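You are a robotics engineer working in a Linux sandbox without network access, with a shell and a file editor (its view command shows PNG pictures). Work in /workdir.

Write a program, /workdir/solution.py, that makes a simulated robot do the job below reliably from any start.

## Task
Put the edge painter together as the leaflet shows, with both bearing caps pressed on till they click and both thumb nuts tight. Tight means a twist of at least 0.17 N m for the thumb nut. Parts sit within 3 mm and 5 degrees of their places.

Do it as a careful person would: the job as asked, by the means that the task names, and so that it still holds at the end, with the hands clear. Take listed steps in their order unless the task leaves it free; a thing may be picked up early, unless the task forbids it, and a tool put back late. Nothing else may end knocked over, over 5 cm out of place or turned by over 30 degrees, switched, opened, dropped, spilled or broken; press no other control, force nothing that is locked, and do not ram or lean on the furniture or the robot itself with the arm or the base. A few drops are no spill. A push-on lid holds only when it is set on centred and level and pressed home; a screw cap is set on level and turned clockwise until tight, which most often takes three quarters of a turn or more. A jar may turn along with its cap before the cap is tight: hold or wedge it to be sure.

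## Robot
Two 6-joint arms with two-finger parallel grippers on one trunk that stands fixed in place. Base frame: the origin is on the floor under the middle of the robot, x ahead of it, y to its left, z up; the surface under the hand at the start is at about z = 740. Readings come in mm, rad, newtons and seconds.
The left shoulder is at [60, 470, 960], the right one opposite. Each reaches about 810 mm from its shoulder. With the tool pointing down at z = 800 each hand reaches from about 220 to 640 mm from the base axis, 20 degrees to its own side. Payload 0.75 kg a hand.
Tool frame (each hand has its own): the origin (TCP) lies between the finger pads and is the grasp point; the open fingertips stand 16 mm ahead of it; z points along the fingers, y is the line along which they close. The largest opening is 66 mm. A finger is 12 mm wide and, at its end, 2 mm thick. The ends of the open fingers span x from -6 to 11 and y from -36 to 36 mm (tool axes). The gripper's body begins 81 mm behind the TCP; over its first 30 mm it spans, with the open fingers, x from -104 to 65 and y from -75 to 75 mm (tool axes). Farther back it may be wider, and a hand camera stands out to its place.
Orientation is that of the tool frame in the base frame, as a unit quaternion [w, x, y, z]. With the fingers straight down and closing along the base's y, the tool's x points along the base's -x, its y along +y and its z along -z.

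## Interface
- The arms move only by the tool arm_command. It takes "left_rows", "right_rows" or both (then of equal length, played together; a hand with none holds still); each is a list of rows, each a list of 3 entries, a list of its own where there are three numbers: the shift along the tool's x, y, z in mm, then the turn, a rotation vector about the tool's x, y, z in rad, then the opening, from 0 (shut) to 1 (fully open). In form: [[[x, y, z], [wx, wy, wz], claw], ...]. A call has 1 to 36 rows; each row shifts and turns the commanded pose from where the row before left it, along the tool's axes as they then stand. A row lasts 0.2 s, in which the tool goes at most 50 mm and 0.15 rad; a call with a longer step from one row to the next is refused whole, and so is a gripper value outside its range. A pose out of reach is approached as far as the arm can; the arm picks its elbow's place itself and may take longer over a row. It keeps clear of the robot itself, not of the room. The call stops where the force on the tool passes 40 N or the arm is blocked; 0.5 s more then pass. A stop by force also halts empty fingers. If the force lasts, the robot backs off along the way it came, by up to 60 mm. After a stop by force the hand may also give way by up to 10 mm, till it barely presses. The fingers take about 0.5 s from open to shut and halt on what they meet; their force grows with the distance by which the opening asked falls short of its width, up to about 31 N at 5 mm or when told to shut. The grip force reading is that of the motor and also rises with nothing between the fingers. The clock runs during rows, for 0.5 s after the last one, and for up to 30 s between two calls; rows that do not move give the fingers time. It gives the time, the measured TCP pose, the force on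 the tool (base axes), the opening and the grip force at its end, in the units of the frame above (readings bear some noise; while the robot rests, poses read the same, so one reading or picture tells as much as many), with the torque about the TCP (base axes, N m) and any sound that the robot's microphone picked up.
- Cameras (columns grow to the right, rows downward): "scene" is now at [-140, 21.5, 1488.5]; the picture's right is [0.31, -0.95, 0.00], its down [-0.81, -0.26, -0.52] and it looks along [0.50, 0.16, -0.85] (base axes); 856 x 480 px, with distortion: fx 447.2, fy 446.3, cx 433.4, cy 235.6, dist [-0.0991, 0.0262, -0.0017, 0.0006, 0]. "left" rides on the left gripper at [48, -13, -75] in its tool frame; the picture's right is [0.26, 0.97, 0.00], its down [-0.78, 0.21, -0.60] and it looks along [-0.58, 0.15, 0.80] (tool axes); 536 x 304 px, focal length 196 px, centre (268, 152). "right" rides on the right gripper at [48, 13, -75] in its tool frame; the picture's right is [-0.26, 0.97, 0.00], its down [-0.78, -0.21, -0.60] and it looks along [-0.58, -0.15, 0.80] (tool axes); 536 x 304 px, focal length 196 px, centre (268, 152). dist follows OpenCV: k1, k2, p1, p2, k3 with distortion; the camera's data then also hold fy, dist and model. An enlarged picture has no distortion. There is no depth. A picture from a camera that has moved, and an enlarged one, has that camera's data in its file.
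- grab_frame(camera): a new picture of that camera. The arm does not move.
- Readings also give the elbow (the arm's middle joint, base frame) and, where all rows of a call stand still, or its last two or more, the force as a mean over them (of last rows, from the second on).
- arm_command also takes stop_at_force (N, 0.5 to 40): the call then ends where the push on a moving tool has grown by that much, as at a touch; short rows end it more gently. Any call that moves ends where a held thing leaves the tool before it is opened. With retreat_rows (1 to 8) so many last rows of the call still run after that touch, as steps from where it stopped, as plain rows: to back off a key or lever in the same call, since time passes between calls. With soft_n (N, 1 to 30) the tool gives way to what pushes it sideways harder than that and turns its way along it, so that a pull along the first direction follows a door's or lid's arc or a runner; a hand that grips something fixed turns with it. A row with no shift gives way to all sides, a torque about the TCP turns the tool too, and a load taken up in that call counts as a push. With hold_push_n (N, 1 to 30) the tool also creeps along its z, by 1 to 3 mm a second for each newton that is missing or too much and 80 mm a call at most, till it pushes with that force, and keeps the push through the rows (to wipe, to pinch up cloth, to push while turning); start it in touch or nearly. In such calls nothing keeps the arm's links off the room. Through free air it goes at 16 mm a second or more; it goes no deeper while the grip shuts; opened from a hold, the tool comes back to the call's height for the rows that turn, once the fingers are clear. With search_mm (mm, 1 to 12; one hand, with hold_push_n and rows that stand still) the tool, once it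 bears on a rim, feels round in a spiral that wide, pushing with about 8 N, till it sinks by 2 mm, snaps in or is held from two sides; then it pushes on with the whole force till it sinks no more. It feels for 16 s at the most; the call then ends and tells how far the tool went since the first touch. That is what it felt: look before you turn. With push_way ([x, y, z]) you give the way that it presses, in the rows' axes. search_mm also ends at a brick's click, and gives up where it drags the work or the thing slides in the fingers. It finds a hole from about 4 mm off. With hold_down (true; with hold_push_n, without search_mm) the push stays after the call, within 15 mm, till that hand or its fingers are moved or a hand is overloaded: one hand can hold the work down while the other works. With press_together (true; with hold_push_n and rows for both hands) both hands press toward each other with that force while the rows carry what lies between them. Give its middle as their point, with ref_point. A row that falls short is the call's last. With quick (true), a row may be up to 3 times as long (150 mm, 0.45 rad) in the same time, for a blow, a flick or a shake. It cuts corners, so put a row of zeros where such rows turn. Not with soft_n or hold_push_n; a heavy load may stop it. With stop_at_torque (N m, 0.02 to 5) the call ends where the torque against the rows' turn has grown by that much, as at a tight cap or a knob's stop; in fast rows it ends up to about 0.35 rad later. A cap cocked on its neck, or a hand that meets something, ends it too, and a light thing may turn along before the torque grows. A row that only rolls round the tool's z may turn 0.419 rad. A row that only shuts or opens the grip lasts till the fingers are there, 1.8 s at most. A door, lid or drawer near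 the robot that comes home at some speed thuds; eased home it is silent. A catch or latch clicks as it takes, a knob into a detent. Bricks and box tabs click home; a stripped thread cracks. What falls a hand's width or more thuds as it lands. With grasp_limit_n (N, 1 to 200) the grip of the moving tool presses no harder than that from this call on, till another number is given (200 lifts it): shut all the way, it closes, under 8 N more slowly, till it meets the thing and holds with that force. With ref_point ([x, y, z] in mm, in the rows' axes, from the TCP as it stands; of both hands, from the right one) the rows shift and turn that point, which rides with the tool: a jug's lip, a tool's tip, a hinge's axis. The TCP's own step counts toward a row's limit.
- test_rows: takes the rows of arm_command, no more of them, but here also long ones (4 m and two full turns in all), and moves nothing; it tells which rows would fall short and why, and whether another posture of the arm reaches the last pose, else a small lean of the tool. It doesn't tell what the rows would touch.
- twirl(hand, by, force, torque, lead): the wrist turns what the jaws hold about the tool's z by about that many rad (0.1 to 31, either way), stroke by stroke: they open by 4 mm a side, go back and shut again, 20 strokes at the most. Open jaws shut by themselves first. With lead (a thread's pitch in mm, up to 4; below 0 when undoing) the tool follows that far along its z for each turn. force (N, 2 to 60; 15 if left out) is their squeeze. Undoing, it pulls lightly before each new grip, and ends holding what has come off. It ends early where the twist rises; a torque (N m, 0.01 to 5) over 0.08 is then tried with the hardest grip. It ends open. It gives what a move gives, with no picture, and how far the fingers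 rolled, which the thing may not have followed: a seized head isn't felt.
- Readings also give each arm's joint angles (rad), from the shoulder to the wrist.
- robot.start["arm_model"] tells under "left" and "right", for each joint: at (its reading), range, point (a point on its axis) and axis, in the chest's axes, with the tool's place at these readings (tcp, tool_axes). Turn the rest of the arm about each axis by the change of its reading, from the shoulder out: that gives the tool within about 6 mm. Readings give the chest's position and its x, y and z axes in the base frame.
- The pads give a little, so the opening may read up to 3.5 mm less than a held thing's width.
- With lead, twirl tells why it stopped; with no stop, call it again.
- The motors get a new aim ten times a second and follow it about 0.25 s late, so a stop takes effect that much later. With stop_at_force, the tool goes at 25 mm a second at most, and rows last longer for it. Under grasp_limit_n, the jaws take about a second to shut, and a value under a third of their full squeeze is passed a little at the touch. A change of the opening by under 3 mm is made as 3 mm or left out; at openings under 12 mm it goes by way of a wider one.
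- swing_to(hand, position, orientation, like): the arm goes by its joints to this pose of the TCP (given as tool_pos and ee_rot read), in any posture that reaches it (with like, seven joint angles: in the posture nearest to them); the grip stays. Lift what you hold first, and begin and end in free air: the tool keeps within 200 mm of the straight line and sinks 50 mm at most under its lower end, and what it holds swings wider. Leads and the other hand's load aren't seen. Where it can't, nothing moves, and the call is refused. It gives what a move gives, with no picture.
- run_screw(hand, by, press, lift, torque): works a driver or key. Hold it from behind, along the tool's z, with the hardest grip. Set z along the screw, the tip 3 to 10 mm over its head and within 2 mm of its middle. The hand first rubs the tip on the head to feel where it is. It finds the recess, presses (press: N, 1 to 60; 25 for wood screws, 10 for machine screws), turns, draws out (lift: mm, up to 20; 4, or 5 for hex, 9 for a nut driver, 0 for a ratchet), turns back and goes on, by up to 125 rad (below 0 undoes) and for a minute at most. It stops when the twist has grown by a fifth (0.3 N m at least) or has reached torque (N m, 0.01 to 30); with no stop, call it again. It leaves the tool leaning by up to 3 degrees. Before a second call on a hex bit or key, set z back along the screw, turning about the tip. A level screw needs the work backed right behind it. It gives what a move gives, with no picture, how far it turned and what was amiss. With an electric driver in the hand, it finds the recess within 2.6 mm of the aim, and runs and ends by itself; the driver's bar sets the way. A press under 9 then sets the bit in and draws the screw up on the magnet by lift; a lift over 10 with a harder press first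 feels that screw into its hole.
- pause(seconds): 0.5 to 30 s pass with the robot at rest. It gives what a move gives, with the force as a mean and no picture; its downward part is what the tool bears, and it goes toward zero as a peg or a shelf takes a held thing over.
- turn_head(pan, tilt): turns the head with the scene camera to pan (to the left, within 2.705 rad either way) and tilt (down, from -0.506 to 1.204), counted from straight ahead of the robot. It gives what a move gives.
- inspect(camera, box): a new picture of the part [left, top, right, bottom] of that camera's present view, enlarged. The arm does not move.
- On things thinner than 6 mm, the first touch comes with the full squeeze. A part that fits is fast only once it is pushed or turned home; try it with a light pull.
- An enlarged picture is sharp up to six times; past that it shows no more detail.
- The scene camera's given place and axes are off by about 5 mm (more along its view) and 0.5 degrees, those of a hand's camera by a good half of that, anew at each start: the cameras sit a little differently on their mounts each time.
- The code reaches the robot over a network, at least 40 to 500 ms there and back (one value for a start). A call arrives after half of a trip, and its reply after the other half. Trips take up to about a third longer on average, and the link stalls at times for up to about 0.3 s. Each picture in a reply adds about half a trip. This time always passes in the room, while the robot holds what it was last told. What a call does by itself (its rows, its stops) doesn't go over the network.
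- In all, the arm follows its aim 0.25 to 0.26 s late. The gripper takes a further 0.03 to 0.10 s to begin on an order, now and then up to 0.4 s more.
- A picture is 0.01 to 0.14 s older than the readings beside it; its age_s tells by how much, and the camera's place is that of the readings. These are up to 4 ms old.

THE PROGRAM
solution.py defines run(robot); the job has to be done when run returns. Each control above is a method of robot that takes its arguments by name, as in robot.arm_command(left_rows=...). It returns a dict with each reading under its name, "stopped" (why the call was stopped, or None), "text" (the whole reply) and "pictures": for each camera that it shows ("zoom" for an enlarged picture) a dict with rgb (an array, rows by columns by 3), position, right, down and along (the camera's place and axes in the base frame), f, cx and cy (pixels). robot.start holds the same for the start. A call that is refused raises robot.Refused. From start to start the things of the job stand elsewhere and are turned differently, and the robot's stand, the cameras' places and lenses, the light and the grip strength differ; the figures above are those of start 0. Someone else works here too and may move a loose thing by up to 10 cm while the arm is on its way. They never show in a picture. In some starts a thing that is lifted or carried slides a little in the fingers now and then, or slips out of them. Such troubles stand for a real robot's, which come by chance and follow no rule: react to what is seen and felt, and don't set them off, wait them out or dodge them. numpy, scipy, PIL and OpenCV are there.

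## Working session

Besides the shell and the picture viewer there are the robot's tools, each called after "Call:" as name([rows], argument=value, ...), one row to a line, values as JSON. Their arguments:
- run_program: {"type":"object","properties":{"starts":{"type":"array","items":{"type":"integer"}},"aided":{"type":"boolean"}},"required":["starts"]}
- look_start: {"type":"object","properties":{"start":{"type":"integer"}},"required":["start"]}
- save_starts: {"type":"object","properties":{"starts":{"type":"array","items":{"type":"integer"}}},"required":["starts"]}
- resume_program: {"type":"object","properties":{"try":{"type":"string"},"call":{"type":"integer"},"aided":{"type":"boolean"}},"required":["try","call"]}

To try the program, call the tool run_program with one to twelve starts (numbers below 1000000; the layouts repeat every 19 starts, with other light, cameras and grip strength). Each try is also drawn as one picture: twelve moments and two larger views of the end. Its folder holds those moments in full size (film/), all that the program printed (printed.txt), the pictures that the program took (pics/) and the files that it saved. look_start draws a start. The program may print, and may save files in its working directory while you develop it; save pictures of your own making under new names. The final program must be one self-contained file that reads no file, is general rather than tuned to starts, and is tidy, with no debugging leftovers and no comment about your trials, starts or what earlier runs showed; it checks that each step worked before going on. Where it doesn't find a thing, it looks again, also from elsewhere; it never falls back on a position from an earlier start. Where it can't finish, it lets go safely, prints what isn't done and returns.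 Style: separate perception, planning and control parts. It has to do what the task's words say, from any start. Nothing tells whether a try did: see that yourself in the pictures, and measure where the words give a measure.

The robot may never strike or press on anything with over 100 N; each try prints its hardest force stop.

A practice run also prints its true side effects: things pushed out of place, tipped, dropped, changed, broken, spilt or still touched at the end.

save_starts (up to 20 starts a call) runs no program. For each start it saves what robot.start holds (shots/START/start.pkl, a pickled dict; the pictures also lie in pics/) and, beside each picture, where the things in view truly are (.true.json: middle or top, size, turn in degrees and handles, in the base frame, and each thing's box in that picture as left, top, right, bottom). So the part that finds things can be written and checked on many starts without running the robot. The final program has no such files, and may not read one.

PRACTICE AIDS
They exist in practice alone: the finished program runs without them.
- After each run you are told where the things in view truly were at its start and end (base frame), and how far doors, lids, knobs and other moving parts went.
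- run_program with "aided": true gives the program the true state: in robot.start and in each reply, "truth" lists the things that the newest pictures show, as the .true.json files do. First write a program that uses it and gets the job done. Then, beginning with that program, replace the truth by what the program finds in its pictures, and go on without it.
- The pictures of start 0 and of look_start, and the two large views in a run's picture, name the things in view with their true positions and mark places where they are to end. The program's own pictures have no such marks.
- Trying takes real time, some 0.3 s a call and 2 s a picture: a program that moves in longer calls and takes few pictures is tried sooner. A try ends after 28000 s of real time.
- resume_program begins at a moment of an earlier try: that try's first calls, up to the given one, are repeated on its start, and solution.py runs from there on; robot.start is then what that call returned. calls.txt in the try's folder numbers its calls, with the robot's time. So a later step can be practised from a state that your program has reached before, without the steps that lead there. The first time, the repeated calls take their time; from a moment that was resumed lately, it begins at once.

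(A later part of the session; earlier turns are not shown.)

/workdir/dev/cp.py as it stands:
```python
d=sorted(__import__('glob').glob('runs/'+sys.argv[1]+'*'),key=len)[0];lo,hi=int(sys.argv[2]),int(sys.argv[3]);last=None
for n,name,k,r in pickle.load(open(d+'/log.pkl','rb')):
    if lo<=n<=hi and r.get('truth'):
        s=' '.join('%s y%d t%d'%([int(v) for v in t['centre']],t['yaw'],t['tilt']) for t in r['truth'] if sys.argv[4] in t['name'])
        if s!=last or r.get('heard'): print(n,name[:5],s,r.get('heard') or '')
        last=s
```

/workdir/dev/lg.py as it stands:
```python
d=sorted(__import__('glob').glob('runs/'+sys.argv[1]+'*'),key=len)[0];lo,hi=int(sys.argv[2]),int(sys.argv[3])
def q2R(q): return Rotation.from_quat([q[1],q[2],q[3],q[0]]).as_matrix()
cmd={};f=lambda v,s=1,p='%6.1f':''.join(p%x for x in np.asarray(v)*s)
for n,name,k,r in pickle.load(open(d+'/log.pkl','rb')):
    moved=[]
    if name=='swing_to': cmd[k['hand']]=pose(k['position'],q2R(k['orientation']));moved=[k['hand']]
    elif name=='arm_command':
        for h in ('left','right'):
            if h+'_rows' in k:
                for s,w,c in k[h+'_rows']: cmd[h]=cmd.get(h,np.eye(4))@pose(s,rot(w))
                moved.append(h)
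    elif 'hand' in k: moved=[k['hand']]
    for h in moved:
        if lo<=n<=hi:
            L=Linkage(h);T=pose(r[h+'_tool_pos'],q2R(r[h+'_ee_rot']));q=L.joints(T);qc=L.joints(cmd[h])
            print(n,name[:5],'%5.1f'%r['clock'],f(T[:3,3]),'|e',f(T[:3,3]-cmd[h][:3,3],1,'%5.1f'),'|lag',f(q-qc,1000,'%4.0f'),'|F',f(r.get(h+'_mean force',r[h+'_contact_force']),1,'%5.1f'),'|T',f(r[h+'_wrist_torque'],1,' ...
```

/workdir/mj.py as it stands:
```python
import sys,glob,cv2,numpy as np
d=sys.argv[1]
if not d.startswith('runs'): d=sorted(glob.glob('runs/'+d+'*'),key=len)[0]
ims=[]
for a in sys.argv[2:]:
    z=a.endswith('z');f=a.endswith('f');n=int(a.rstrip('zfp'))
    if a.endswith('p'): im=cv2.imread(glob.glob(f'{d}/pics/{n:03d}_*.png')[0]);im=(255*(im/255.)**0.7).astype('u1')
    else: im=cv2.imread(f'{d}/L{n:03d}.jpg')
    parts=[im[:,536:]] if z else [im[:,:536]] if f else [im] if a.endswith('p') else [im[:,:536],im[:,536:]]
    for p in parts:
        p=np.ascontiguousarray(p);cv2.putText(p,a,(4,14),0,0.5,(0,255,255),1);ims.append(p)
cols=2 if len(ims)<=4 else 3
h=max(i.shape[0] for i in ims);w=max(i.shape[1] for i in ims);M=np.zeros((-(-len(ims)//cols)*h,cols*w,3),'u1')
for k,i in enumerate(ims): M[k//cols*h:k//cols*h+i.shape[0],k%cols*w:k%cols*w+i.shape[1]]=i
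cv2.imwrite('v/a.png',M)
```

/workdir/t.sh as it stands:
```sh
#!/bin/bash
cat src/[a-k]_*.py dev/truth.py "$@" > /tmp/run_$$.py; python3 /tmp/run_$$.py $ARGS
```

```bash
cd /workdir; ARGS="040_start78 270 420 bearing" ./t.sh dev/cp.py; ARGS="040_start78 280 290" ./t.sh dev/lg.py; ARGS="040_start78 370 395" ./t.sh dev/lg.py; python3 mj.py 040_start78 279z 290z 370z 381z 386z 407z
```

```text
270 inspe [648, 116, 745] y-170 t90 [359, -192, 745] y-180 t90 
272 arm_c [648, 116, 745] y-170 t90 [359, -192, 780] y-180 t90 
273 arm_c [648, 116, 745] y-170 t90 [407, 53, 829] y-175 t0 
275 inspe [648, 116, 745] y-170 t90 [407, 53, 828] y-175 t0 
276 arm_c [648, 116, 745] y-170 t90 [410, 53, 811] y-175 t1 
277 grab_ [648, 116, 745] y-170 t90 [410, 53, 810] y-175 t1 
280 arm_c [648, 116, 745] y-170 t90 [409, 54, 810] y-175 t1 
281 arm_c [648, 116, 745] y-170 t90 [409, 55, 812] y-175 t1 
282 arm_c [648, 116, 745] y-170 t90 [409, 55, 812] y-175 t2 
283 arm_c [648, 116, 745] y-170 t90 [407, 52, 798] y-175 t0 
284 arm_c [648, 116, 745] y-170 t90 [406, 52, 798] y-175 t0 
285 arm_c [648, 116, 745] y-170 t90 [407, 52, 798] y-175 t1 
287 arm_c [648, 116, 745] y-170 t90 [372, -98, 745] y158 t90 
331 arm_c [648, 116, 745] y-170 t90 [373, -98, 745] y158 t90 
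334 arm_c [648, 116, 745] y-170 t90 [373, -98, 746] y158 t90 
335 arm_c [648, 116, 745] y-170 t90 [373, -98, 780] y158 t90 
336 arm_c [648, 116, 745] y-170 t90 [380, -168, 768] y-135 t90 
338 inspe [648, 116, 745] y-170 t90 [380, -168, 767] y-135 t90 
339 arm_c [648, 116, 745] y-170 t90 [381, -167, 751] y-135 t90 
340 arm_c [648, 116, 745] y-170 t90 [381, -167, 750] y-135 t90 
341 arm_c [648, 116, 745] y-170 t90 [380, -169, 745] y-135 t90 
357 arm_c [648, 116, 745] y-170 t90 [381, -167, 745] y-135 t90 
361 arm_c [648, 116, 745] y-170 t90 [381, -166, 780] y-135 t90 
362 arm_c [648, 116, 745] y-170 t90 [408, 44, 842] y11 t2 
363 arm_c [648, 116, 745] y-170 t90 [408, 52, 826] y6 t1 
366 arm_c [648, 116, 745] y-170 t90 [409, 54, 810] y5 t1 
367 grab_ [648, 116, 745] y-170 t90 [409, 54, 809] y5 t1 
368 inspe [648, 116, 745] y-170 t90 [409, 54, 809] y5 t0 
369 arm_c [648, 116, 745] y-170 t90 [409, 53, 808] y5 t1 
370 arm_c [648, 116, 745] y-170 t90 [408, 55, 809] y5 t0 
371 arm_c [648, 116, 745] y-170 t90 [409, 54, 809] y5 t0 
372 arm_c [648, 116, 745] y-170 t90 [409, 53, 808] y5 t0 
373 arm_c [648, 116, 745] y-170 t90 [408, 53, 807] y5 t0 
374 arm_c [648, 116, 745] y-170 t90 [407, 52, 798] y5 t1 
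378 arm_c [648, 116, 745] y-170 t90 [407, 52, 798] y5 t0 
394 arm_c [648, 116, 745] y-170 t90 [406, 53, 798] y5 t1 
395 arm_c [648, 116, 745] y-170 t90 [406, 53, 797] y5 t1 
396 arm_c [648, 116, 745] y-170 t90 [406, 53, 798] y5 t0 
397 arm_c [648, 116, 745] y-170 t90 [406, 52, 798] y5 t0 
280 arm_c 539.2  406.9  43.5 821.2 |e  -3.9 -5.5-23.9 |lag   -1  35   3  -9   6  -0 |F  -0.1  1.1 -0.7 |T   0.03 -0.04 -0.02 |g 28.9 
281 arm_c 540.5  407.3  44.8 822.6 |e  -3.4 -3.4-15.2 |lag   -1  22   5   3   5  -8 |F   0.9  0.4 -0.3 |T  -0.02  0.01 -0.01 |g 28.9 
282 arm_c 541.7  406.9  45.3 823.0 |e  -2.1 -1.5 -6.8 |lag    1   7   8   7  -4 -10 |F   0.8  1.7  1.0 |T  -0.03  0.00  0.03 |g 28.9 
283 arm_c 543.7  404.9  41.9 808.7 |e  -1.2 -1.7 -1.9 |lag   -1  -1   8   2   0  -4 |F  -1.3 -1.9  3.6 |T   0.04 -0.09 -0.01 |g 28.9 
284 arm_c 545.0  404.9  41.7 808.7 |e  -1.7 -2.3 -7.2 |lag   -1  10   2  -2   3   1 |F  -2.4 -2.2  3.1 |T   0.11 -0.05 -0.02 |g 28.9 
285 arm_c 546.7  405.0  42.1 808.5 |e   0.1  0.0  3.0 |lag   -1  -6   4   7   0 -11 |F   1.0 -0.5  5.7 |T   0.03  0.02  0.03 |g 28.9 
286 arm_c 548.4  405.0  41.9 808.7 |e  -3.5 -4.2-19.0 |lag   -1  29   3  -2   3   3 |F   0.5  1.3  0.0 |T   0.05 -0.03  0.04 |g 28.9 
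287 arm_c 550.1  405.1  41.8 808.7 |e  -3.4 -4.3-19.0 |lag   -1  29   3  -2   3   3 |F   2.0  2.2 -0.4 |T   0.03  0.05  0.02 |g 43.9 
288 arm_c 552.1  407.3  17.5 835.3 |e  -4.3 -5.2-31.1 |lag   -1  47  11   9  -8 -13 |F   2.7  3.5 -2.0 |T  -0.02 -0.12 -0.07 |g 43.9 
370 arm_c 726.7  406.5  45.0 819.7 |e  -5.3 -3.5-22.7 |lag    3  35   2  -8   3   3 |F   2.5  2.4 -1.6 |T  -0.05  0.05  0.03 |g 28.9 
371 arm_c 727.9  406.8  44.3 818.9 |e  -4.3 -2.6-15.9 |lag    2  22   7   2  -1  -6 |F   2.1  2.6  0.2 |T  -0.02  0.04  0.09 |g 28.9 
372 arm_c 729.1  407.2  43.2 818.2 |e  -4.6 -5.0-22.9 |lag   -0  33   5  -5   6   2 |F   1.6  2.8 -0.6 |T  -0.02  0.05  0.01 |g 28.9 
373 arm_c 730.4  406.3  43.3 817.5 |e  -2.6 -2.1 -7.8 |lag   -0   9   7   5   0  -8 |F   1.0  1.5  0.4 |T  -0.06  0.06  0.03 |g 28.9 
374 arm_c 732.5  404.8  41.8 807.9 |e  -1.6 -0.8 -1.3 |lag    0  -2  10   9  -5 -10 |F  -0.7  0.1  2.5 |T  -0.08  0.05  0.05 |g 28.9 
375 arm_c 733.8  404.9  41.7 807.8 |e  -1.7 -2.3 -7.3 |lag   -1  10   4  -1   2   2 |F  -2.5 -1.6  2.2 |T   0.06 -0.02 -0.04 |g 28.9 
376 arm_c 735.6  404.9  42.1 807.7 |e   0.1  0.1  3.5 |lag   -0  -8   4   2   0  -3 |F  -1.2 -0.7  6.2 |T   0.02  0.01  0.02 |g 28.9 
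377 arm_c 737.0  404.9  42.3 808.0 |e  -3.5 -4.0-18.4 |lag    0  28   3  -5   1   4 |F   0.6  0.3 -0.2 |T   0.08 -0.06 -0.06 |g 28.9 
378 arm_c 738.6  405.2  42.4 808.4 |e  -3.2 -3.9-18.0 |lag    0  27   3  -4  -0   3 |F   1.6  1.5 -0.7 |T   0.01  0.07  0.05 |g 43.9 
379 arm_c 740.6  406.5  20.4 834.6 |e  -4.8 -2.9-30.4 |lag    4  50   2  -1  -6  -0 |F   2.7  3.6 -1.4 |T   0.01 -0.05 -0.06 |g 43.9 
382 arm_c 747.3  331.6-471.71051.2 |e   4.6  0.1 -5.8 |lag   -4  29  -7   6  -3  -1 |F   2.7 -0.8  0.0 |T   0.04 -0.03 -0.03 |g 43.9 
383 swing 748.7  330.7-471.31049.8 |e   0.8 -0.8 -4.1 |lag   -5  13   1   3   1  -3 |F   2.7 -0.3  2.0 |T   0.01  0.07  0.03 |g 43.9 
384 arm_c 754.2  410.0  50.0 836.5 |e  -0.1  0.8 -3.8 |lag   -1  10  -6  -0   6   2 |F   0.7  0.1  1.0 |T   0.10  0.05  0.01 |g 14.6 
387 arm_c 758.0  410.8  49.7 820.3 |e   0.8  2.3 -2.6 |lag   -3   6  -2  -1   6  -0 |F   0.7 -0.1  2.4 |T   0.08  0.08  0.02 |g 14.6 
390 arm_c 761.4  409.3  49.1 819.3 |e  -3.0  5.9-15.0 |lag   -1  24   5  -4   8  -1 |F  -2.1  1.5 -0.4 |T   0.04  0.03  0.01 |g 14.6 
391 arm_c 762.7  410.1  48.9 819.9 |e  -1.6  2.3 -7.5 |lag   -1  12   3   2   2  -2 |F  -0.4  0.1  1.4 |T   0.07  0.00  0.00 |g 14.6 
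392 arm_c 764.7  409.8  49.4 818.5 |e   0.6 -0.2  6.3 |lag   -1 -16   8  -0  -3  -1 |F  -2.8  3.0 10.6 |T   0.03 -0.05  0.01 |g 14.6 
393 arm_c 766.8  409.9  49.3 818.3 |e   2.8 -3.8 11.9 |lag    1 -19  -6  -0  -1   1 |F  -0.1 -0.2 15.2 |T   0.08  0.05  0.01 |g 14.6 
394 arm_c 769.0  409.8  49.7 818.2 |e   5.8 -7.1 24.2 |lag    0 -39 -11   0   1   0 |F  -0.9  0.9 20.6 |T  -0.03 -0.02 -0.02 |g 14.6 
395 arm_c 771.2  409.9  49.9 817.8 |e   8.7-10.4 33.9 |lag    1 -55 -16  -2   0   1 |F   2.4 -2.6 33.9 |T   0.22  0.14  0.00 |g 14.6 [ WARN:0@0.006] global loadsave.cpp:275 findDecoder imread_('runs/040_start78/L279.jpg'): can't open/read file: check file path/integrity
Traceback (most recent call last):
  File "/workdir/mj.py", line 9, in <module>
    parts=[im[:,536:]] if z else [im[:,:536]] if f else [im] if a.endswith('p') else [im[:,:536],im[:,536:]]
           ~~^^^^^^^^
TypeError: 'NoneType' object is not subscriptable
```

```bash
cd /workdir; grep -v "lined up\|settled\|final" runs/040_start84/notes.txt | sed -n '/^254 MOVE/,/^326 MOVE/p' | grep -v guess | head -50; ARGS="040_start84 250 330 bearing" ./t.sh dev/cp.py; grep "look" runs/040_start78/notes.txt | sed -n '/^2[6-9]/p;/^3[6-9]/p' | cut -c1-20 | tr '\n' ' '
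```

```text
254 MOVE bearing cap left w30 lean 52>37 skew 0 [418. 218.] -> [378. 217.] 
257 look left [-0.5 0.6 0.2 | 0.1 -0.1 -0.0] sup 0.55 n 2117 fr72 cr80 de80 nu74 ca65 ca79 10.2s
257    measured 0.66 0.68 0.00
261 look left [0.3 12.6 -30.6 | -0.4 0.0 0.7] sup 0.56 n 801 fr48 nu42 ca37 ca42 7.0s
261    measured 0.38 0.37 0.53
261 TROUBLE the bearing cap is not where it was
264 STATE bearing cap
268 found bearing cap False False
271 look left [-0.2 -0.5 0.0 | 0.0 -0.1 -0.0] sup 0.70 n 3225 fr73 cr73 nu77 nu81 2.1s
271 found bearing cap False False
271 found bearing cap [417.76 218.41 745.01] [-0.  1. -0.]
274 look left [-0.0 -0.1 -0.0 | -0.0 -0.0 -0.0] sup 0.71 n 2315 fr69 cr80 ca80 ca80 1.5s
274 rest bearing cap 0.78 [-0.  1. -0.]
274 holes [11.89 13.47 22.9  22.69] 0.67 0.59
274 MOVE bearing cap left w30 lean 52>37 skew 0 [418. 218.] -> [378. 257.] 
277 look left [-0.3 0.6 0.3 | 0.1 -0.1 -0.0] sup 0.55 n 2231 fr75 cr75 de70 nu74 ca66 ca80 9.9s
277    measured 0.66 0.68 0.00
280 look left [-8.7 -5.0 -31.8 | -1.1 -0.6 0.7] sup 0.53 n 444 fr46 ca44 ca38 5.6s
280    measured 0.43 0.45 0.66
280 sought bearing cap [11.6 17.1 -0.0 | 0.0 0.0 -14.9] 0.44 0.66 80
286   shut 0.00 24.80
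286 TROUBLE the fingers missed the bearing cap
289 STATE bearing cap
293 survey misses bearing cap 0.33 176
293 found bearing cap False False
296 look left [-0.1 0.0 -0.1 | 0.0 0.0 0.1] sup 0.72 n 3570 fr76 cr79 de79 nu79 1.9s
296 found bearing cap False False
296 found bearing cap [172.76 156.43 744.98] [-0.  1.  0.]
299 look left [0.2 -0.1 0.1 | -0.0 0.1 0.0] sup 0.71 n 1871 fr77 cr78 nu82 nu79 ca36 1.7s
299 rest bearing cap 0.38 [ 0.  1. -0.]
299    measured 0.34 0.35 0.37
299 TROUBLE the bearing cap is not where it was
302 STATE bearing cap
307 found bearing cap False False
310 look left [0.1 -0.2 0.1 | 0.0 -0.0 -0.0] sup 0.74 n 2916 fr72 cr71 de50 nu82 1.1s
310 found bearing cap False False
310 found bearing cap [416.65 135.75 757.01] [-0.  1. -0.]
313 look left [-0.1 0.2 0.2 | -0.0 0.0 -0.0] sup 0.63 n 3257 fr71 de72 nu78 nu56 ca28 ca80 1.4s
313 rest bearing cap 0.38 [-0.  1.  0.]
313    measured 0.26 0.29 0.53
313 TROUBLE the bearing cap is not where it was
316 STATE bearing cap
320 found bearing cap False False
323 look left [-0.2 -0.1 -0.2 | -0.1 -0.1 -0.0] sup 0.66 n 3704 fr69 cr78 de78 nu80 ca82 1.1s
323 found bearing cap False False
323 found bearing cap [417.39 217.92 745.01] [-0.  1.  0.]
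326 look left [-0.1 0.1 0.4 | 0.0 -0.0 0.1] sup 0.72 n 2405 fr76 cr76 ca78 ca84 1.8s
326 rest bearing cap 0.76 [-0.  1. -0.]
326 holes [15.47 15.91 24.74 25.1 ] 0.56 0.64
326 MOVE bearing cap left w30 lean 52>37 skew 0 [418. 218.] -> [378. 257.] 
250 arm_c [420, 221, 745] y135 t90 [499, 230, 745] y-40 t90 
27 look left [-0.2 0 263 look right [0.1  270 look right [0.1  275 look right [0.1  278 look right [0.1  290 look right [-0.2 294 look right [-0.1 297 look right [-0.8 365 look right [0.2  368 look right [0.1  381 look right [-0.3 386 look left [-0.0  389 look left [0.1 0 
```

```bash
cd /workdir; cat src/g_calib*; python3 mj.py 040_start84 257 261 280; grep -h " look " runs/040_start*/notes.txt | awk '{gsub(/\[/,"",$4); d=sqrt($4*$4+$5*$5+$6*$6); if (d>6) print}' | wc -l; for d in runs/040_start*; do grep -h " look " $d/notes.txt | awk -v d=$d '{gsub(/\[/,"",$4); e=sqrt($4*$4+$5*$5+$6*$6); if (e>5 && $1>62) print substr(d,15), $0}'; done
```

```text
class Calibration:
    """A Kalman filter for where a tool truly is at given joint readings.

    Its state: the joints' offsets, their bending under load, errors in the poses of the shoulder and of the
    fingers, and a rest that fades as the arm moves on.
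    """
    OFFSETS, BENDING, SHOULDER, FINGERS, REST = slice(0, 6), slice(6, 12), slice(12, 18), slice(18, 24), slice(24, 30)
    REST_SPREAD = spread(0.6, 0.12)

    def __init__(self, linkage):
        self.linkage = linkage
        self.state = np.zeros(30)
        self.covariance = np.diag(np.r_[np.array([0.8, 0.8, 0.8, 2.5, 2.5, 2.5, 0.001, 0.08, 0.15, 0.5, 0.5, 0.001]) * DEG, np.zeros(18)] ** 2)
        for block, covariance in ((self.SHOULDER, spread(5, 0.3)), (self.FINGERS, spread(0.7, 0.2)), (self.REST, self.REST_SPREAD)):
            self.covariance[block, block] = covariance

    def _ends(self, state):
        shoulder = pose(self.linkage.shoulder)
        return nudged(shoulder, state[self.SHOULDER]) @ inv(shoulder), nudged(np.eye(4), state[self.FINGERS])

    def tool(self, q, state=None):
        state = self.state if state is None else state
        before, after = self._ends(state)
        bent = q + state[self.OFFSETS] + state[self.BENDING] * self.linkage.loads(q)
        return nudged(before @ self.linkage.tool(bent) @ after, state[self.REST])

    def rough_joints(self, tools):
        before, after = self._ends(self.state)
        typical = self.state[self.OFFSETS] + self.state[self.BENDING] * np.array([0, 7, 3.3, 0, 0, 0])
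        return self.linkage.joints(inv(before) @ tools @ inv(after)) - typical

    def joints(self, tool):
        """The readings at which the tool has this pose; NaN if it is out of reach."""
        before, after = self._ends(self.state)
        bent = self.linkage.joints(inv(before) @ nudged(tool, -self.state[self.REST]) @ inv(after))
        return bent - self.state[self.OFFSETS] - self.state[self.BENDING] * self.linkage.loads(np.nan_to_num(bent))

    def fade(self, travel):
        kept = np.exp(-travel / 0.5)
        self.state[self.REST] *= kept
        self.covariance[self.REST] *= kept
        self.covariance[:, self.REST] *= kept
        self.covariance[self.REST, self.REST] += (1 - kept ** 2) * self.REST_SPREAD

    def doubt(self, amount):
        self.covariance[self.REST, self.REST] += amount * spread(3, 0.7)

    def _slopes(self, q, mount):
        camera = self.tool(q) @ mount
        return np.column_stack([offset(self.tool(q, self.state + 1e-4 * step) @ mount, camera) * 1e4 for step in np.eye(30)])

    def camera(self, q, mount):
        """The pose of the hand's camera, and its covariance."""
        slopes = self._slopes(q, mount)
        return self.tool(q) @ mount, slopes @ self.covariance @ slopes.T

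    def learn(self, q, mount, camera):
        """Takes in the camera's fitted pose."""
        slopes = self._slopes(q, mount)
        expected = slopes @ self.covariance @ slopes.T
        gain = self.covariance @ slopes.T @ np.linalg.inv(expected)
        for _ in range(3):
            self.state += gain @ offset(camera.pose, self.tool(q) @ mount)
        self.covariance -= gain @ (expected - camera.covariance) @ gain.T
        self.covariance = (self.covariance + self.covariance.T) / 2
16
79 314 look left 1.7 9.9 -23.2 | -2.1 1.0 -0.4] sup 0.63 n 487 fr52 4.9s
80 290 look left -3.3 -2.5 -22.7 | -1.7 1.4 -0.4] sup 0.65 n 553 fr61 nu81 7.2s
84 261 look left 0.3 12.6 -30.6 | -0.4 0.0 0.7] sup 0.56 n 801 fr48 nu42 ca37 ca42 7.0s
84 280 look left -8.7 -5.0 -31.8 | -1.1 -0.6 0.7] sup 0.53 n 444 fr46 ca44 ca38 5.6s
84 338 look left 0.0 4.3 -23.3 | -3.6 0.1 0.3] sup 0.50 n 1053 fr39 nu59 ca54 3.8s
```

View /workdir/v/a.png

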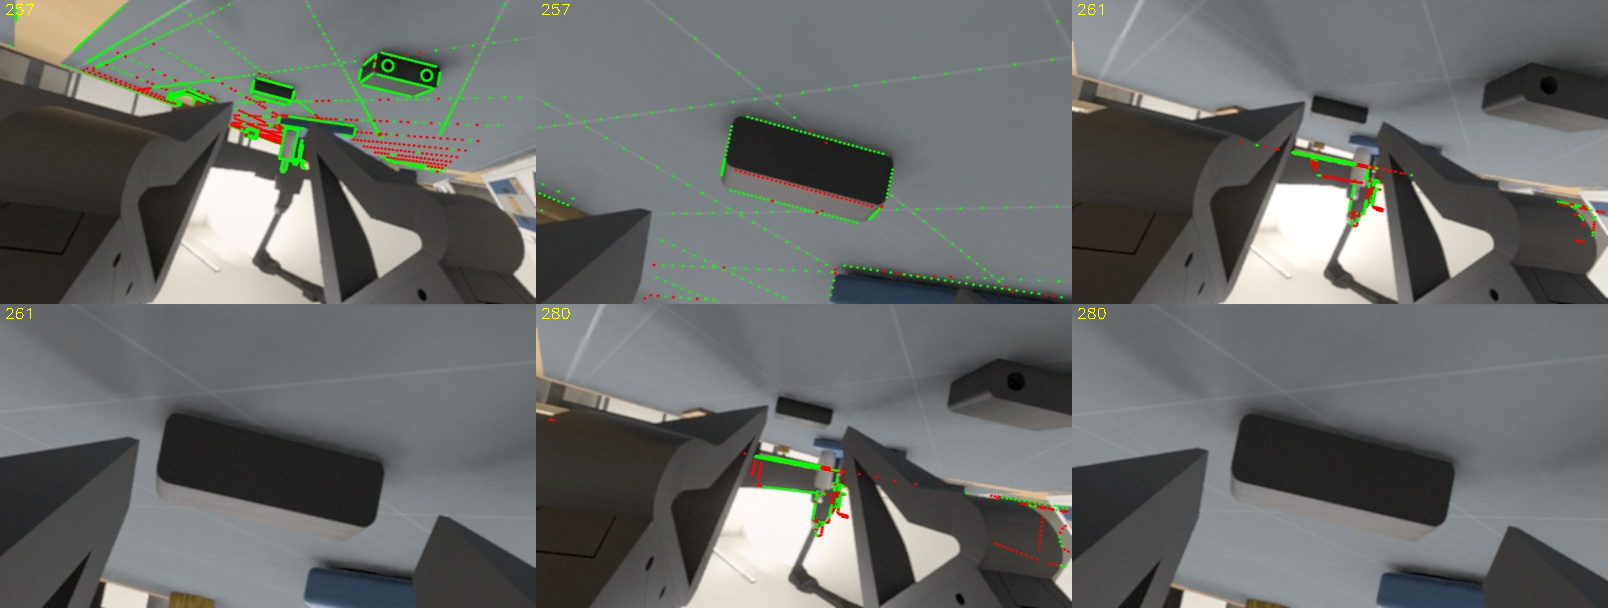

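```bash
cd /workdir; sed -n '50,233p' src/e_fit.py; grep -v "lined up\|settled\|final" runs/040_start78/notes.txt | sed -n '/^256 MOVE/,/^290 seated/p'; python3 mj.py 040_start78 270z 275 278 381z
```

```text
            self._evidence[reach] = np.pad(np.array(maps), ((0, 0), (1, 1), (1, 1)))
        return self._evidence[reach]

    def agreement(self, views, points, along, weight, reach):
        """How well edge samples agree with the picture when each of many poses carries them into the camera's axes."""
        maps, scores = self.evidence(reach), []
        points, along = points.astype(np.float32), along.astype(np.float32)
        for part in np.array_split(views.astype(np.float32), 1 + len(views) * len(points) // 200000):
            seen, way = part[:, :3, :3] @ points.T + part[:, :3, 3:], part[:, :3, :3] @ along.T
            flat = seen[:, :2] / np.maximum(seen[:, 2:], 1.0)
            way = way[:, :2] - flat * way[:, 2:]
            direction = np.rint(np.arctan2(way[:, 1], way[:, 0]) * (8 / np.pi)).astype(int) % 8
            column, row = ((self.f * flat[:, k] + (self.centre[k] + 1.5)).clip(0, self.size[k] + 1).astype(int) for k in (0, 1))
            scores.append(maps[direction, row, column] @ weight)
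        return np.concatenate(scores) / max(weight.sum(), 1e-6)


class Body:
    """A shape at a pose. With a covariance a fit may move it; a body that is not shown only hides others."""

    def __init__(self, shape, place, covariance=None, shown=True):
        self.shape, self.pose, self.prior, self.shown = shape, place, place, shown
        self.covariance = covariance
        self.information = None if covariance is None else np.linalg.inv(covariance)
        self.support, self.count = 0.0, 0


class Traces:
    """For one picture: the visible edge samples of all bodies, and the edges found across each of them."""
    PEAKS = 5

    def __init__(self, picture, camera, bodies, reach, stride=1):
        self.picture = picture
        to_camera = inv(camera.pose @ picture.drift)
        blockers = bodies + [camera] * (camera.shape is not None)
        eyes = [inv(to_camera @ body.pose)[:3, 3] for body in blockers]
        blocks = []
        for index, body in enumerate(bodies):
            if not body.shown or not len(body.shape.samples):
                continue
            points, along, weight, kind, outline = (c[::stride] for c in body.shape.seen_from(eyes[index]))
            seen = apply(to_camera @ body.pose, points)
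            keep = np.flatnonzero((seen[:, 2] > 25) & picture.contains(picture.project(seen), 3))
            for other, eye in zip(blockers, eyes):
                keep = keep[~other.shape.hides(apply(inv(other.pose) @ body.pose, points[keep]), eye)]
            pixels = picture.project(seen[keep])
            ahead = picture.project(apply(to_camera @ body.pose, points[keep] + 0.1 * along[keep])) - pixels
            apart = np.linalg.norm(ahead, axis=1) * 10 * body.shape.spacing * stride
            blocks.append(np.column_stack([np.full(len(keep), index), points[keep], pixels, unit(ahead),
                                           weight[keep] * np.clip(apart / 4, 0.2, 1.0), kind[keep], outline[keep], along[keep]]))
        table = np.vstack(blocks) if blocks else np.zeros((0, 14))
        self.body, self.points, self.pixels = table[:, 0].astype(int), table[:, 1:4], table[:, 4:6]
        self.along, self.weight = table[:, 6:8], table[:, 8]
        self.across = self.along[:, ::-1] * [1, -1]
        self.line, self.outline, self.direction = table[:, 9] == Shape.LINE, table[:, 10] > 0, table[:, 11:]
        if len(table) and reach:
            self._search(int(np.ceil(reach)) + 3)

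    def _search(self, reach):
        steps = np.arange(-reach, reach + 1.0)
        grid = (self.pixels[:, None, None] + steps[None, :, None, None] * self.across[:, None, None]
                + np.arange(-2.4, 2.5, 1.2)[None, None, :, None] * self.along[:, None, None])
        profile = self.picture.sample(self.picture.tone, grid).mean(2)
        slope = np.linalg.norm(profile[:, 3:-1] - profile[:, 1:-3], axis=2) / 2
        grey = profile.mean(2)
        ridge = 2.5 * (grey[:, 2:-2] - np.maximum(grey[:, 4:], grey[:, :-4]) * 0.5 - (grey[:, 4:] + grey[:, :-4]) * 0.25)
        response = np.where(self.line[:, None], ridge, slope)
        left, mid, right = response[:, :-2], response[:, 1:-1], response[:, 2:]
        height = np.where((mid > left) & (mid >= right), mid.clip(0), 0)
        place = steps[3:-3] + 0.5 * (left - right) / np.minimum(left - 2 * mid + right, -1e-6)
        best = np.argsort(-height, 1)[:, :self.PEAKS + reach // 6]
        height = np.take_along_axis(height, best, 1)
        self.found = np.take_along_axis(place, best, 1).clip(-reach, reach)
        self.strength = height ** 2 / (height ** 2 + 5.0 ** 2) * np.sqrt(height / (height.max(1, keepdims=True) + 1e-6))

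    def linearise(self, camera, bodies):
        """Each sample's shift across its edge since the search, and how that grows as its body or the camera moves."""
        places = np.array([body.pose for body in bodies])[self.body]
        lever = np.einsum("nij,nj->ni", places[:, :3, :3], self.points)
        world = lever + places[:, :3, 3]
        view = camera.pose @ self.picture.drift
        seen = apply(inv(view), world)
        moved = ((self.picture.project(seen) - self.pixels) * self.across).sum(1)
        depth = np.maximum(seen[:, 2:], 1.0)
        gradient = self.picture.f / depth * np.column_stack([self.across, -(self.across * seen[:, :2] / depth).sum(1)])
        gradient = gradient @ view[:3, :3].T
        return (moved, np.hstack([gradient, np.cross(lever, gradient)]),
                -np.hstack([gradient, np.cross(world - camera.pose[:3, 3], gradient)]))

    def match(self, moved, blur):
        """The distance from each sample to the edge that suits it, and the trust in that edge."""
        gaps = self.found - moved[:, None]
        liking = self.strength * np.exp(-0.5 * (gaps / blur) ** 2)
        total = liking.sum(1)
        return (liking * gaps).sum(1) / (total + 1e-9), total / (total + 0.15)


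def fit(pictures, camera, bodies, blurs=(5.0, 3.0, 1.8, 1.1)):
    """Moves the camera and the bodies, as far as their spreads allow, till their edges lie on the pictures' edges.

    All pictures come from the same camera pose. Each body is told which share of its edges was found.
    """
    free = [b for b in [camera] + bodies if b.information is not None]
    slot = {id(b): slice(6 * k, 6 * k + 6) for k, b in enumerate(free)}
    traces, normal = [], np.eye(6 * len(free))
    for blur in blurs:
        traces = [Traces(p, camera, bodies, 2.5 * blur + 1, 2 if blur > 2.5 else 1) for p in pictures]
        traces = [t for t in traces if len(t.body)]
        for _ in range(5):
            normal, right = np.zeros((6 * len(free),) * 2), np.zeros(6 * len(free))
            for b in free:
                normal[slot[id(b)], slot[id(b)]] = b.information
                right[slot[id(b)]] = b.information @ offset(b.prior, b.pose)
            for trace in traces:
                moved, by_body, by_camera = trace.linearise(camera, bodies)
                gap, trust = trace.match(moved, blur)
                jacobian = np.zeros((len(gap), len(right)))
                if id(camera) in slot:
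                    jacobian[:, slot[id(camera)]] = by_camera
                for index, b in enumerate(bodies):
                    if id(b) in slot:
                        jacobian[trace.body == index, slot[id(b)]] = by_body[trace.body == index]
                weighted = jacobian * (trust * trace.weight / blur ** 2)[:, None]
                normal += weighted.T @ jacobian
                right += weighted.T @ gap
            step = np.linalg.solve(normal, right)
            for b in free:
                b.pose = nudged(b.pose, 1.3 * step[slot[id(b)]])
    covariance = np.linalg.inv(normal)
    for b in free:
        b.covariance = covariance[slot[id(b)], slot[id(b)]]
    hits, totals, counts = np.zeros((3, len(bodies)))
    for trace in traces:
        trust = trace.match(trace.linearise(camera, bodies)[0], 0.9)[1]
        hits += np.bincount(trace.body, trust * trace.weight, len(bodies))
        totals += np.bincount(trace.body, trace.weight, len(bodies))
        counts += np.bincount(trace.body, minlength=len(bodies))
    for b, hit, total, count in zip(bodies, hits, totals, counts):
        b.support, b.count = hit / max(total, 1e-6), int(count)
    camera.support, camera.count = hits.sum() / max(totals.sum(), 1e-6), int(counts.sum())


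def scattered(places, covariance, count, random):
    """Poses drawn at random round the given ones."""
    steps = random.multivariate_normal(np.zeros(6), covariance, count * len(places))
    steps[::count] = 0
    result = np.repeat(places, count, 0)
    result[:, :3, :3] = Rotation.from_rotvec(steps[:, 3:]).as_matrix() @ result[:, :3, :3]
    result[:, :3, 3] += steps[:, :3]
    return result


def wide_fit(pictures, camera, bodies, mover, tries=3000):
    """A fit in which the mover, the camera or a body, may be far off. The first picture is searched for it."""
    random = np.random.default_rng(0)
    trace = Traces(pictures[0], camera, bodies, 0)
    own = np.flatnonzero([mover is camera or bodies[k] is mover for k in trace.body])
    if len(own) < 8:
        return fit(pictures, camera, bodies)
    own = own[::1 + len(own) // 400]
    places = np.array([body.pose if mover is camera else np.eye(4) for body in bodies])[trace.body[own]]
    points = np.einsum("nij,nj->ni", places[:, :3, :3], trace.points[own]) + places[:, :3, 3]
    along = np.einsum("nij,nj->ni", places[:, :3, :3], trace.direction[own])
    best = mover.pose[None]
    for scale, count, reach, keep in ((1.2, tries, 6, 24), (0.3, tries // 24, 4, 12), (0.12, tries // 24, 2, 4)):
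        guesses = scattered(best, scale ** 2 * mover.covariance, count, random)
        views = np.linalg.inv(guesses) if mover is camera else inv(camera.pose) @ guesses
        scores = pictures[0].agreement(views, points, along, trace.weight[own], reach)
        if len(best) > 1:
            champions = scores.reshape(-1, count).argmax(1) + count * np.arange(len(best))
            guesses, scores = guesses[champions], scores[champions]
        best = guesses[np.argsort(-scores)[:keep]]
    starts, results, blurs = [body.pose for body in bodies], [], (3.0, 1.8, 1.1) if mover is camera else (1.8, 1.1)
    for guess in [mover.pose, *best]:
        for body, start in zip(bodies, starts):
            body.pose = start
        mover.pose = guess
        fit(pictures[:1], camera, bodies, blurs)
        miss = offset(mover.pose, mover.prior)
        results.append((mover.support - 0.002 * miss @ mover.information @ miss, [b.pose for b in [camera] + bodies]))
    for body, place in zip([camera] + bodies, max(results, key=lambda result: result[0])[1]):
        body.pose = place
    fit(pictures, camera, bodies, blurs)

256 MOVE bearing cap right w30 lean 52>37 skew 0 [ 361. -192.] -> [409.  53.] seat
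259 look right [0.3 -0.2 0.0 | 0.0 -0.1 -0.1] sup 0.70 n 1135 de74 nu78 ca70 1.8s
259    measured 0.70 0.71 0.00
263 look right [0.1 -0.0 -0.2 | 0.0 -0.0 -0.0] sup 0.64 n 848 de50 nu71 ca67 2.0s
263    measured 0.68 0.70 0.00
268   shut 28.90 30.40
270 look right [0.1 -0.3 0.1 | -0.1 0.0 0.0] sup 0.62 n 429 nu59 2.2s
270    measured 0.75 0.84 0.00
270 hold bearing cap [-1.7 -0.2 3.8 | 0.1 -0.3 0.1] 0.84 192
272 STATE insert
275 look right [0.1 -0.4 -0.2 | 0.2 0.0 -0.0] sup 0.77 n 1479 fr74 cr75 nu86 2.4s
275    measured 0.83 0.84 0.00
275 hold bearing cap [0.0 -0.0 -0.1 | 0.0 -0.5 -0.0] 0.83 194
275    measured 0.75 0.75 0.00
278 look right [0.1 -0.3 -0.4 | 0.0 -0.0 -0.0] sup 0.77 n 1320 fr74 2.2s
278    measured 0.74 0.76 0.00
278 hold bearing cap [0.2 0.0 -0.1 | -0.0 -0.4 0.1] 0.74 192
278    measured 0.75 0.75 0.00
283 lowered bearing cap [-1.1 -1.1 -4.9 | 0.1 0.5 0.2]
285 lowered bearing cap [-1.0 -0.8 -0.0 | 0.4 0.5 0.3]
290 look right [-0.2 -0.2 -0.2 | -0.0 -0.1 0.0] sup 0.75 n 1800 fr72 nu82 1.5s
290    measured 0.73 0.73 0.00
290    measured 0.55 0.56 0.46
290 seated bearing cap [-0.1 -1.0 1.1 | -3.9 -1.3 -0.6] 0.55 276
```

View /workdir/v/a.png

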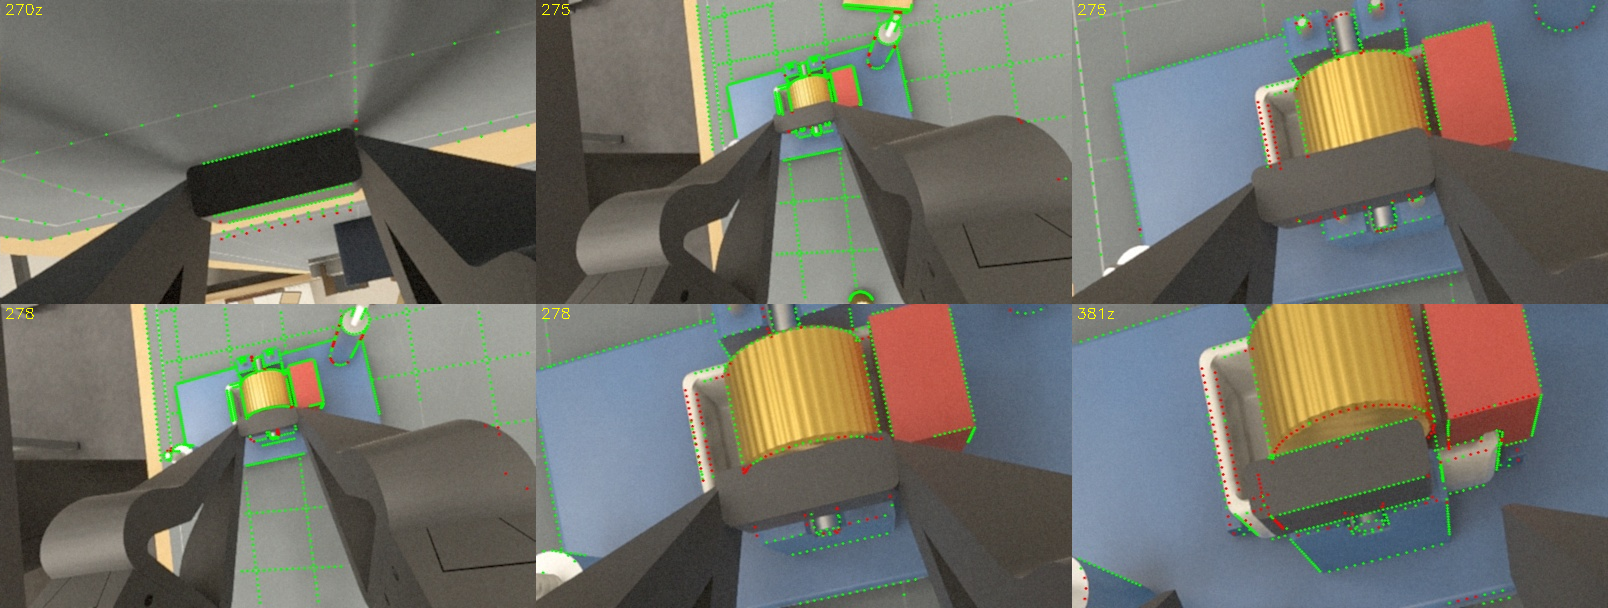

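```bash
cd /workdir; grep -n "def seen_from" -A22 src/c_shape.py; for r in 035 037 040; do for d in runs/${r}_start*; do grep -h "MOVE\|TROUBLE" $d/notes.txt; done; done | awk '/MOVE/{if(k!="")n[k]++; s=$0; sub(/.*lean /,"",s); split(s,a,/[> ]/); k=(a[1]>50?"52":a[1]>25?"37":"lo") ">" (a[2]>50?"52":a[2]>25?"37":"lo") ($NF=="seat"?" seat":"")} /TROUBLE/{if(k!="" && $0!~/slipped|no way/)t[k]++} END{for(k in n)print k,n[k],t[k]+0}' | sort
```

```text
103:    def seen_from(self, eye):
104-        """Places, directions, weights and kinds of the samples that face the eye, and which are outlines."""
105-        s = self.samples
106-        points, along, first, second = s[:, 0:3], s[:, 3:6], s[:, 6:9], s[:, 9:12]
107-        radius, weight, kind = s[:, 12:13], s[:, 13], s[:, 14]
108-        sight = unit(eye - points)
109-        a, b = (first * sight).sum(1), (second * sight).sum(1)
110-        across = unit(np.cross(along, sight))
111-        middle = unit(first + second)
112-        outline = (kind == self.BARREL) | ((kind == self.EDGE) & (np.minimum(a, b) < 0.06))
113-        sign = np.where((across * middle).sum(1) < 0, -1.0, 1.0)[:, None]
114-        points = points + radius * np.where(outline[:, None], across * sign, middle)
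115-        facing = (kind != self.EDGE) | (np.maximum(a, b) > 0.1)
116-        facing &= np.abs((along * sight).sum(1)) < 0.97
117-        weight = weight * np.where((kind == self.EDGE) & ~outline, 0.6 / (1 + radius[:, 0]) ** 2, 1.0)
118-        return points[facing], along[facing], weight[facing], kind[facing], outline[facing]
119-
120-    def _planes(self):
121-        return np.vstack(self.solids), np.cumsum([0] + [len(s) for s in self.solids[:-1]])
122-
123-    def distance(self, points):
124-        """How far the nearest of the points is from the solids at least; below zero if it lies inside."""
125-        outside = np.maximum(self.skin.min(0) - points, points - self.skin.max(0)).max(1)
37>37 26 4
37>37 seat 7 0
37>52 44 1
52>37 25 4
52>37 seat 10 4
52>52 1 0
lo>lo 121 4
lo>lo seat 283 37
```

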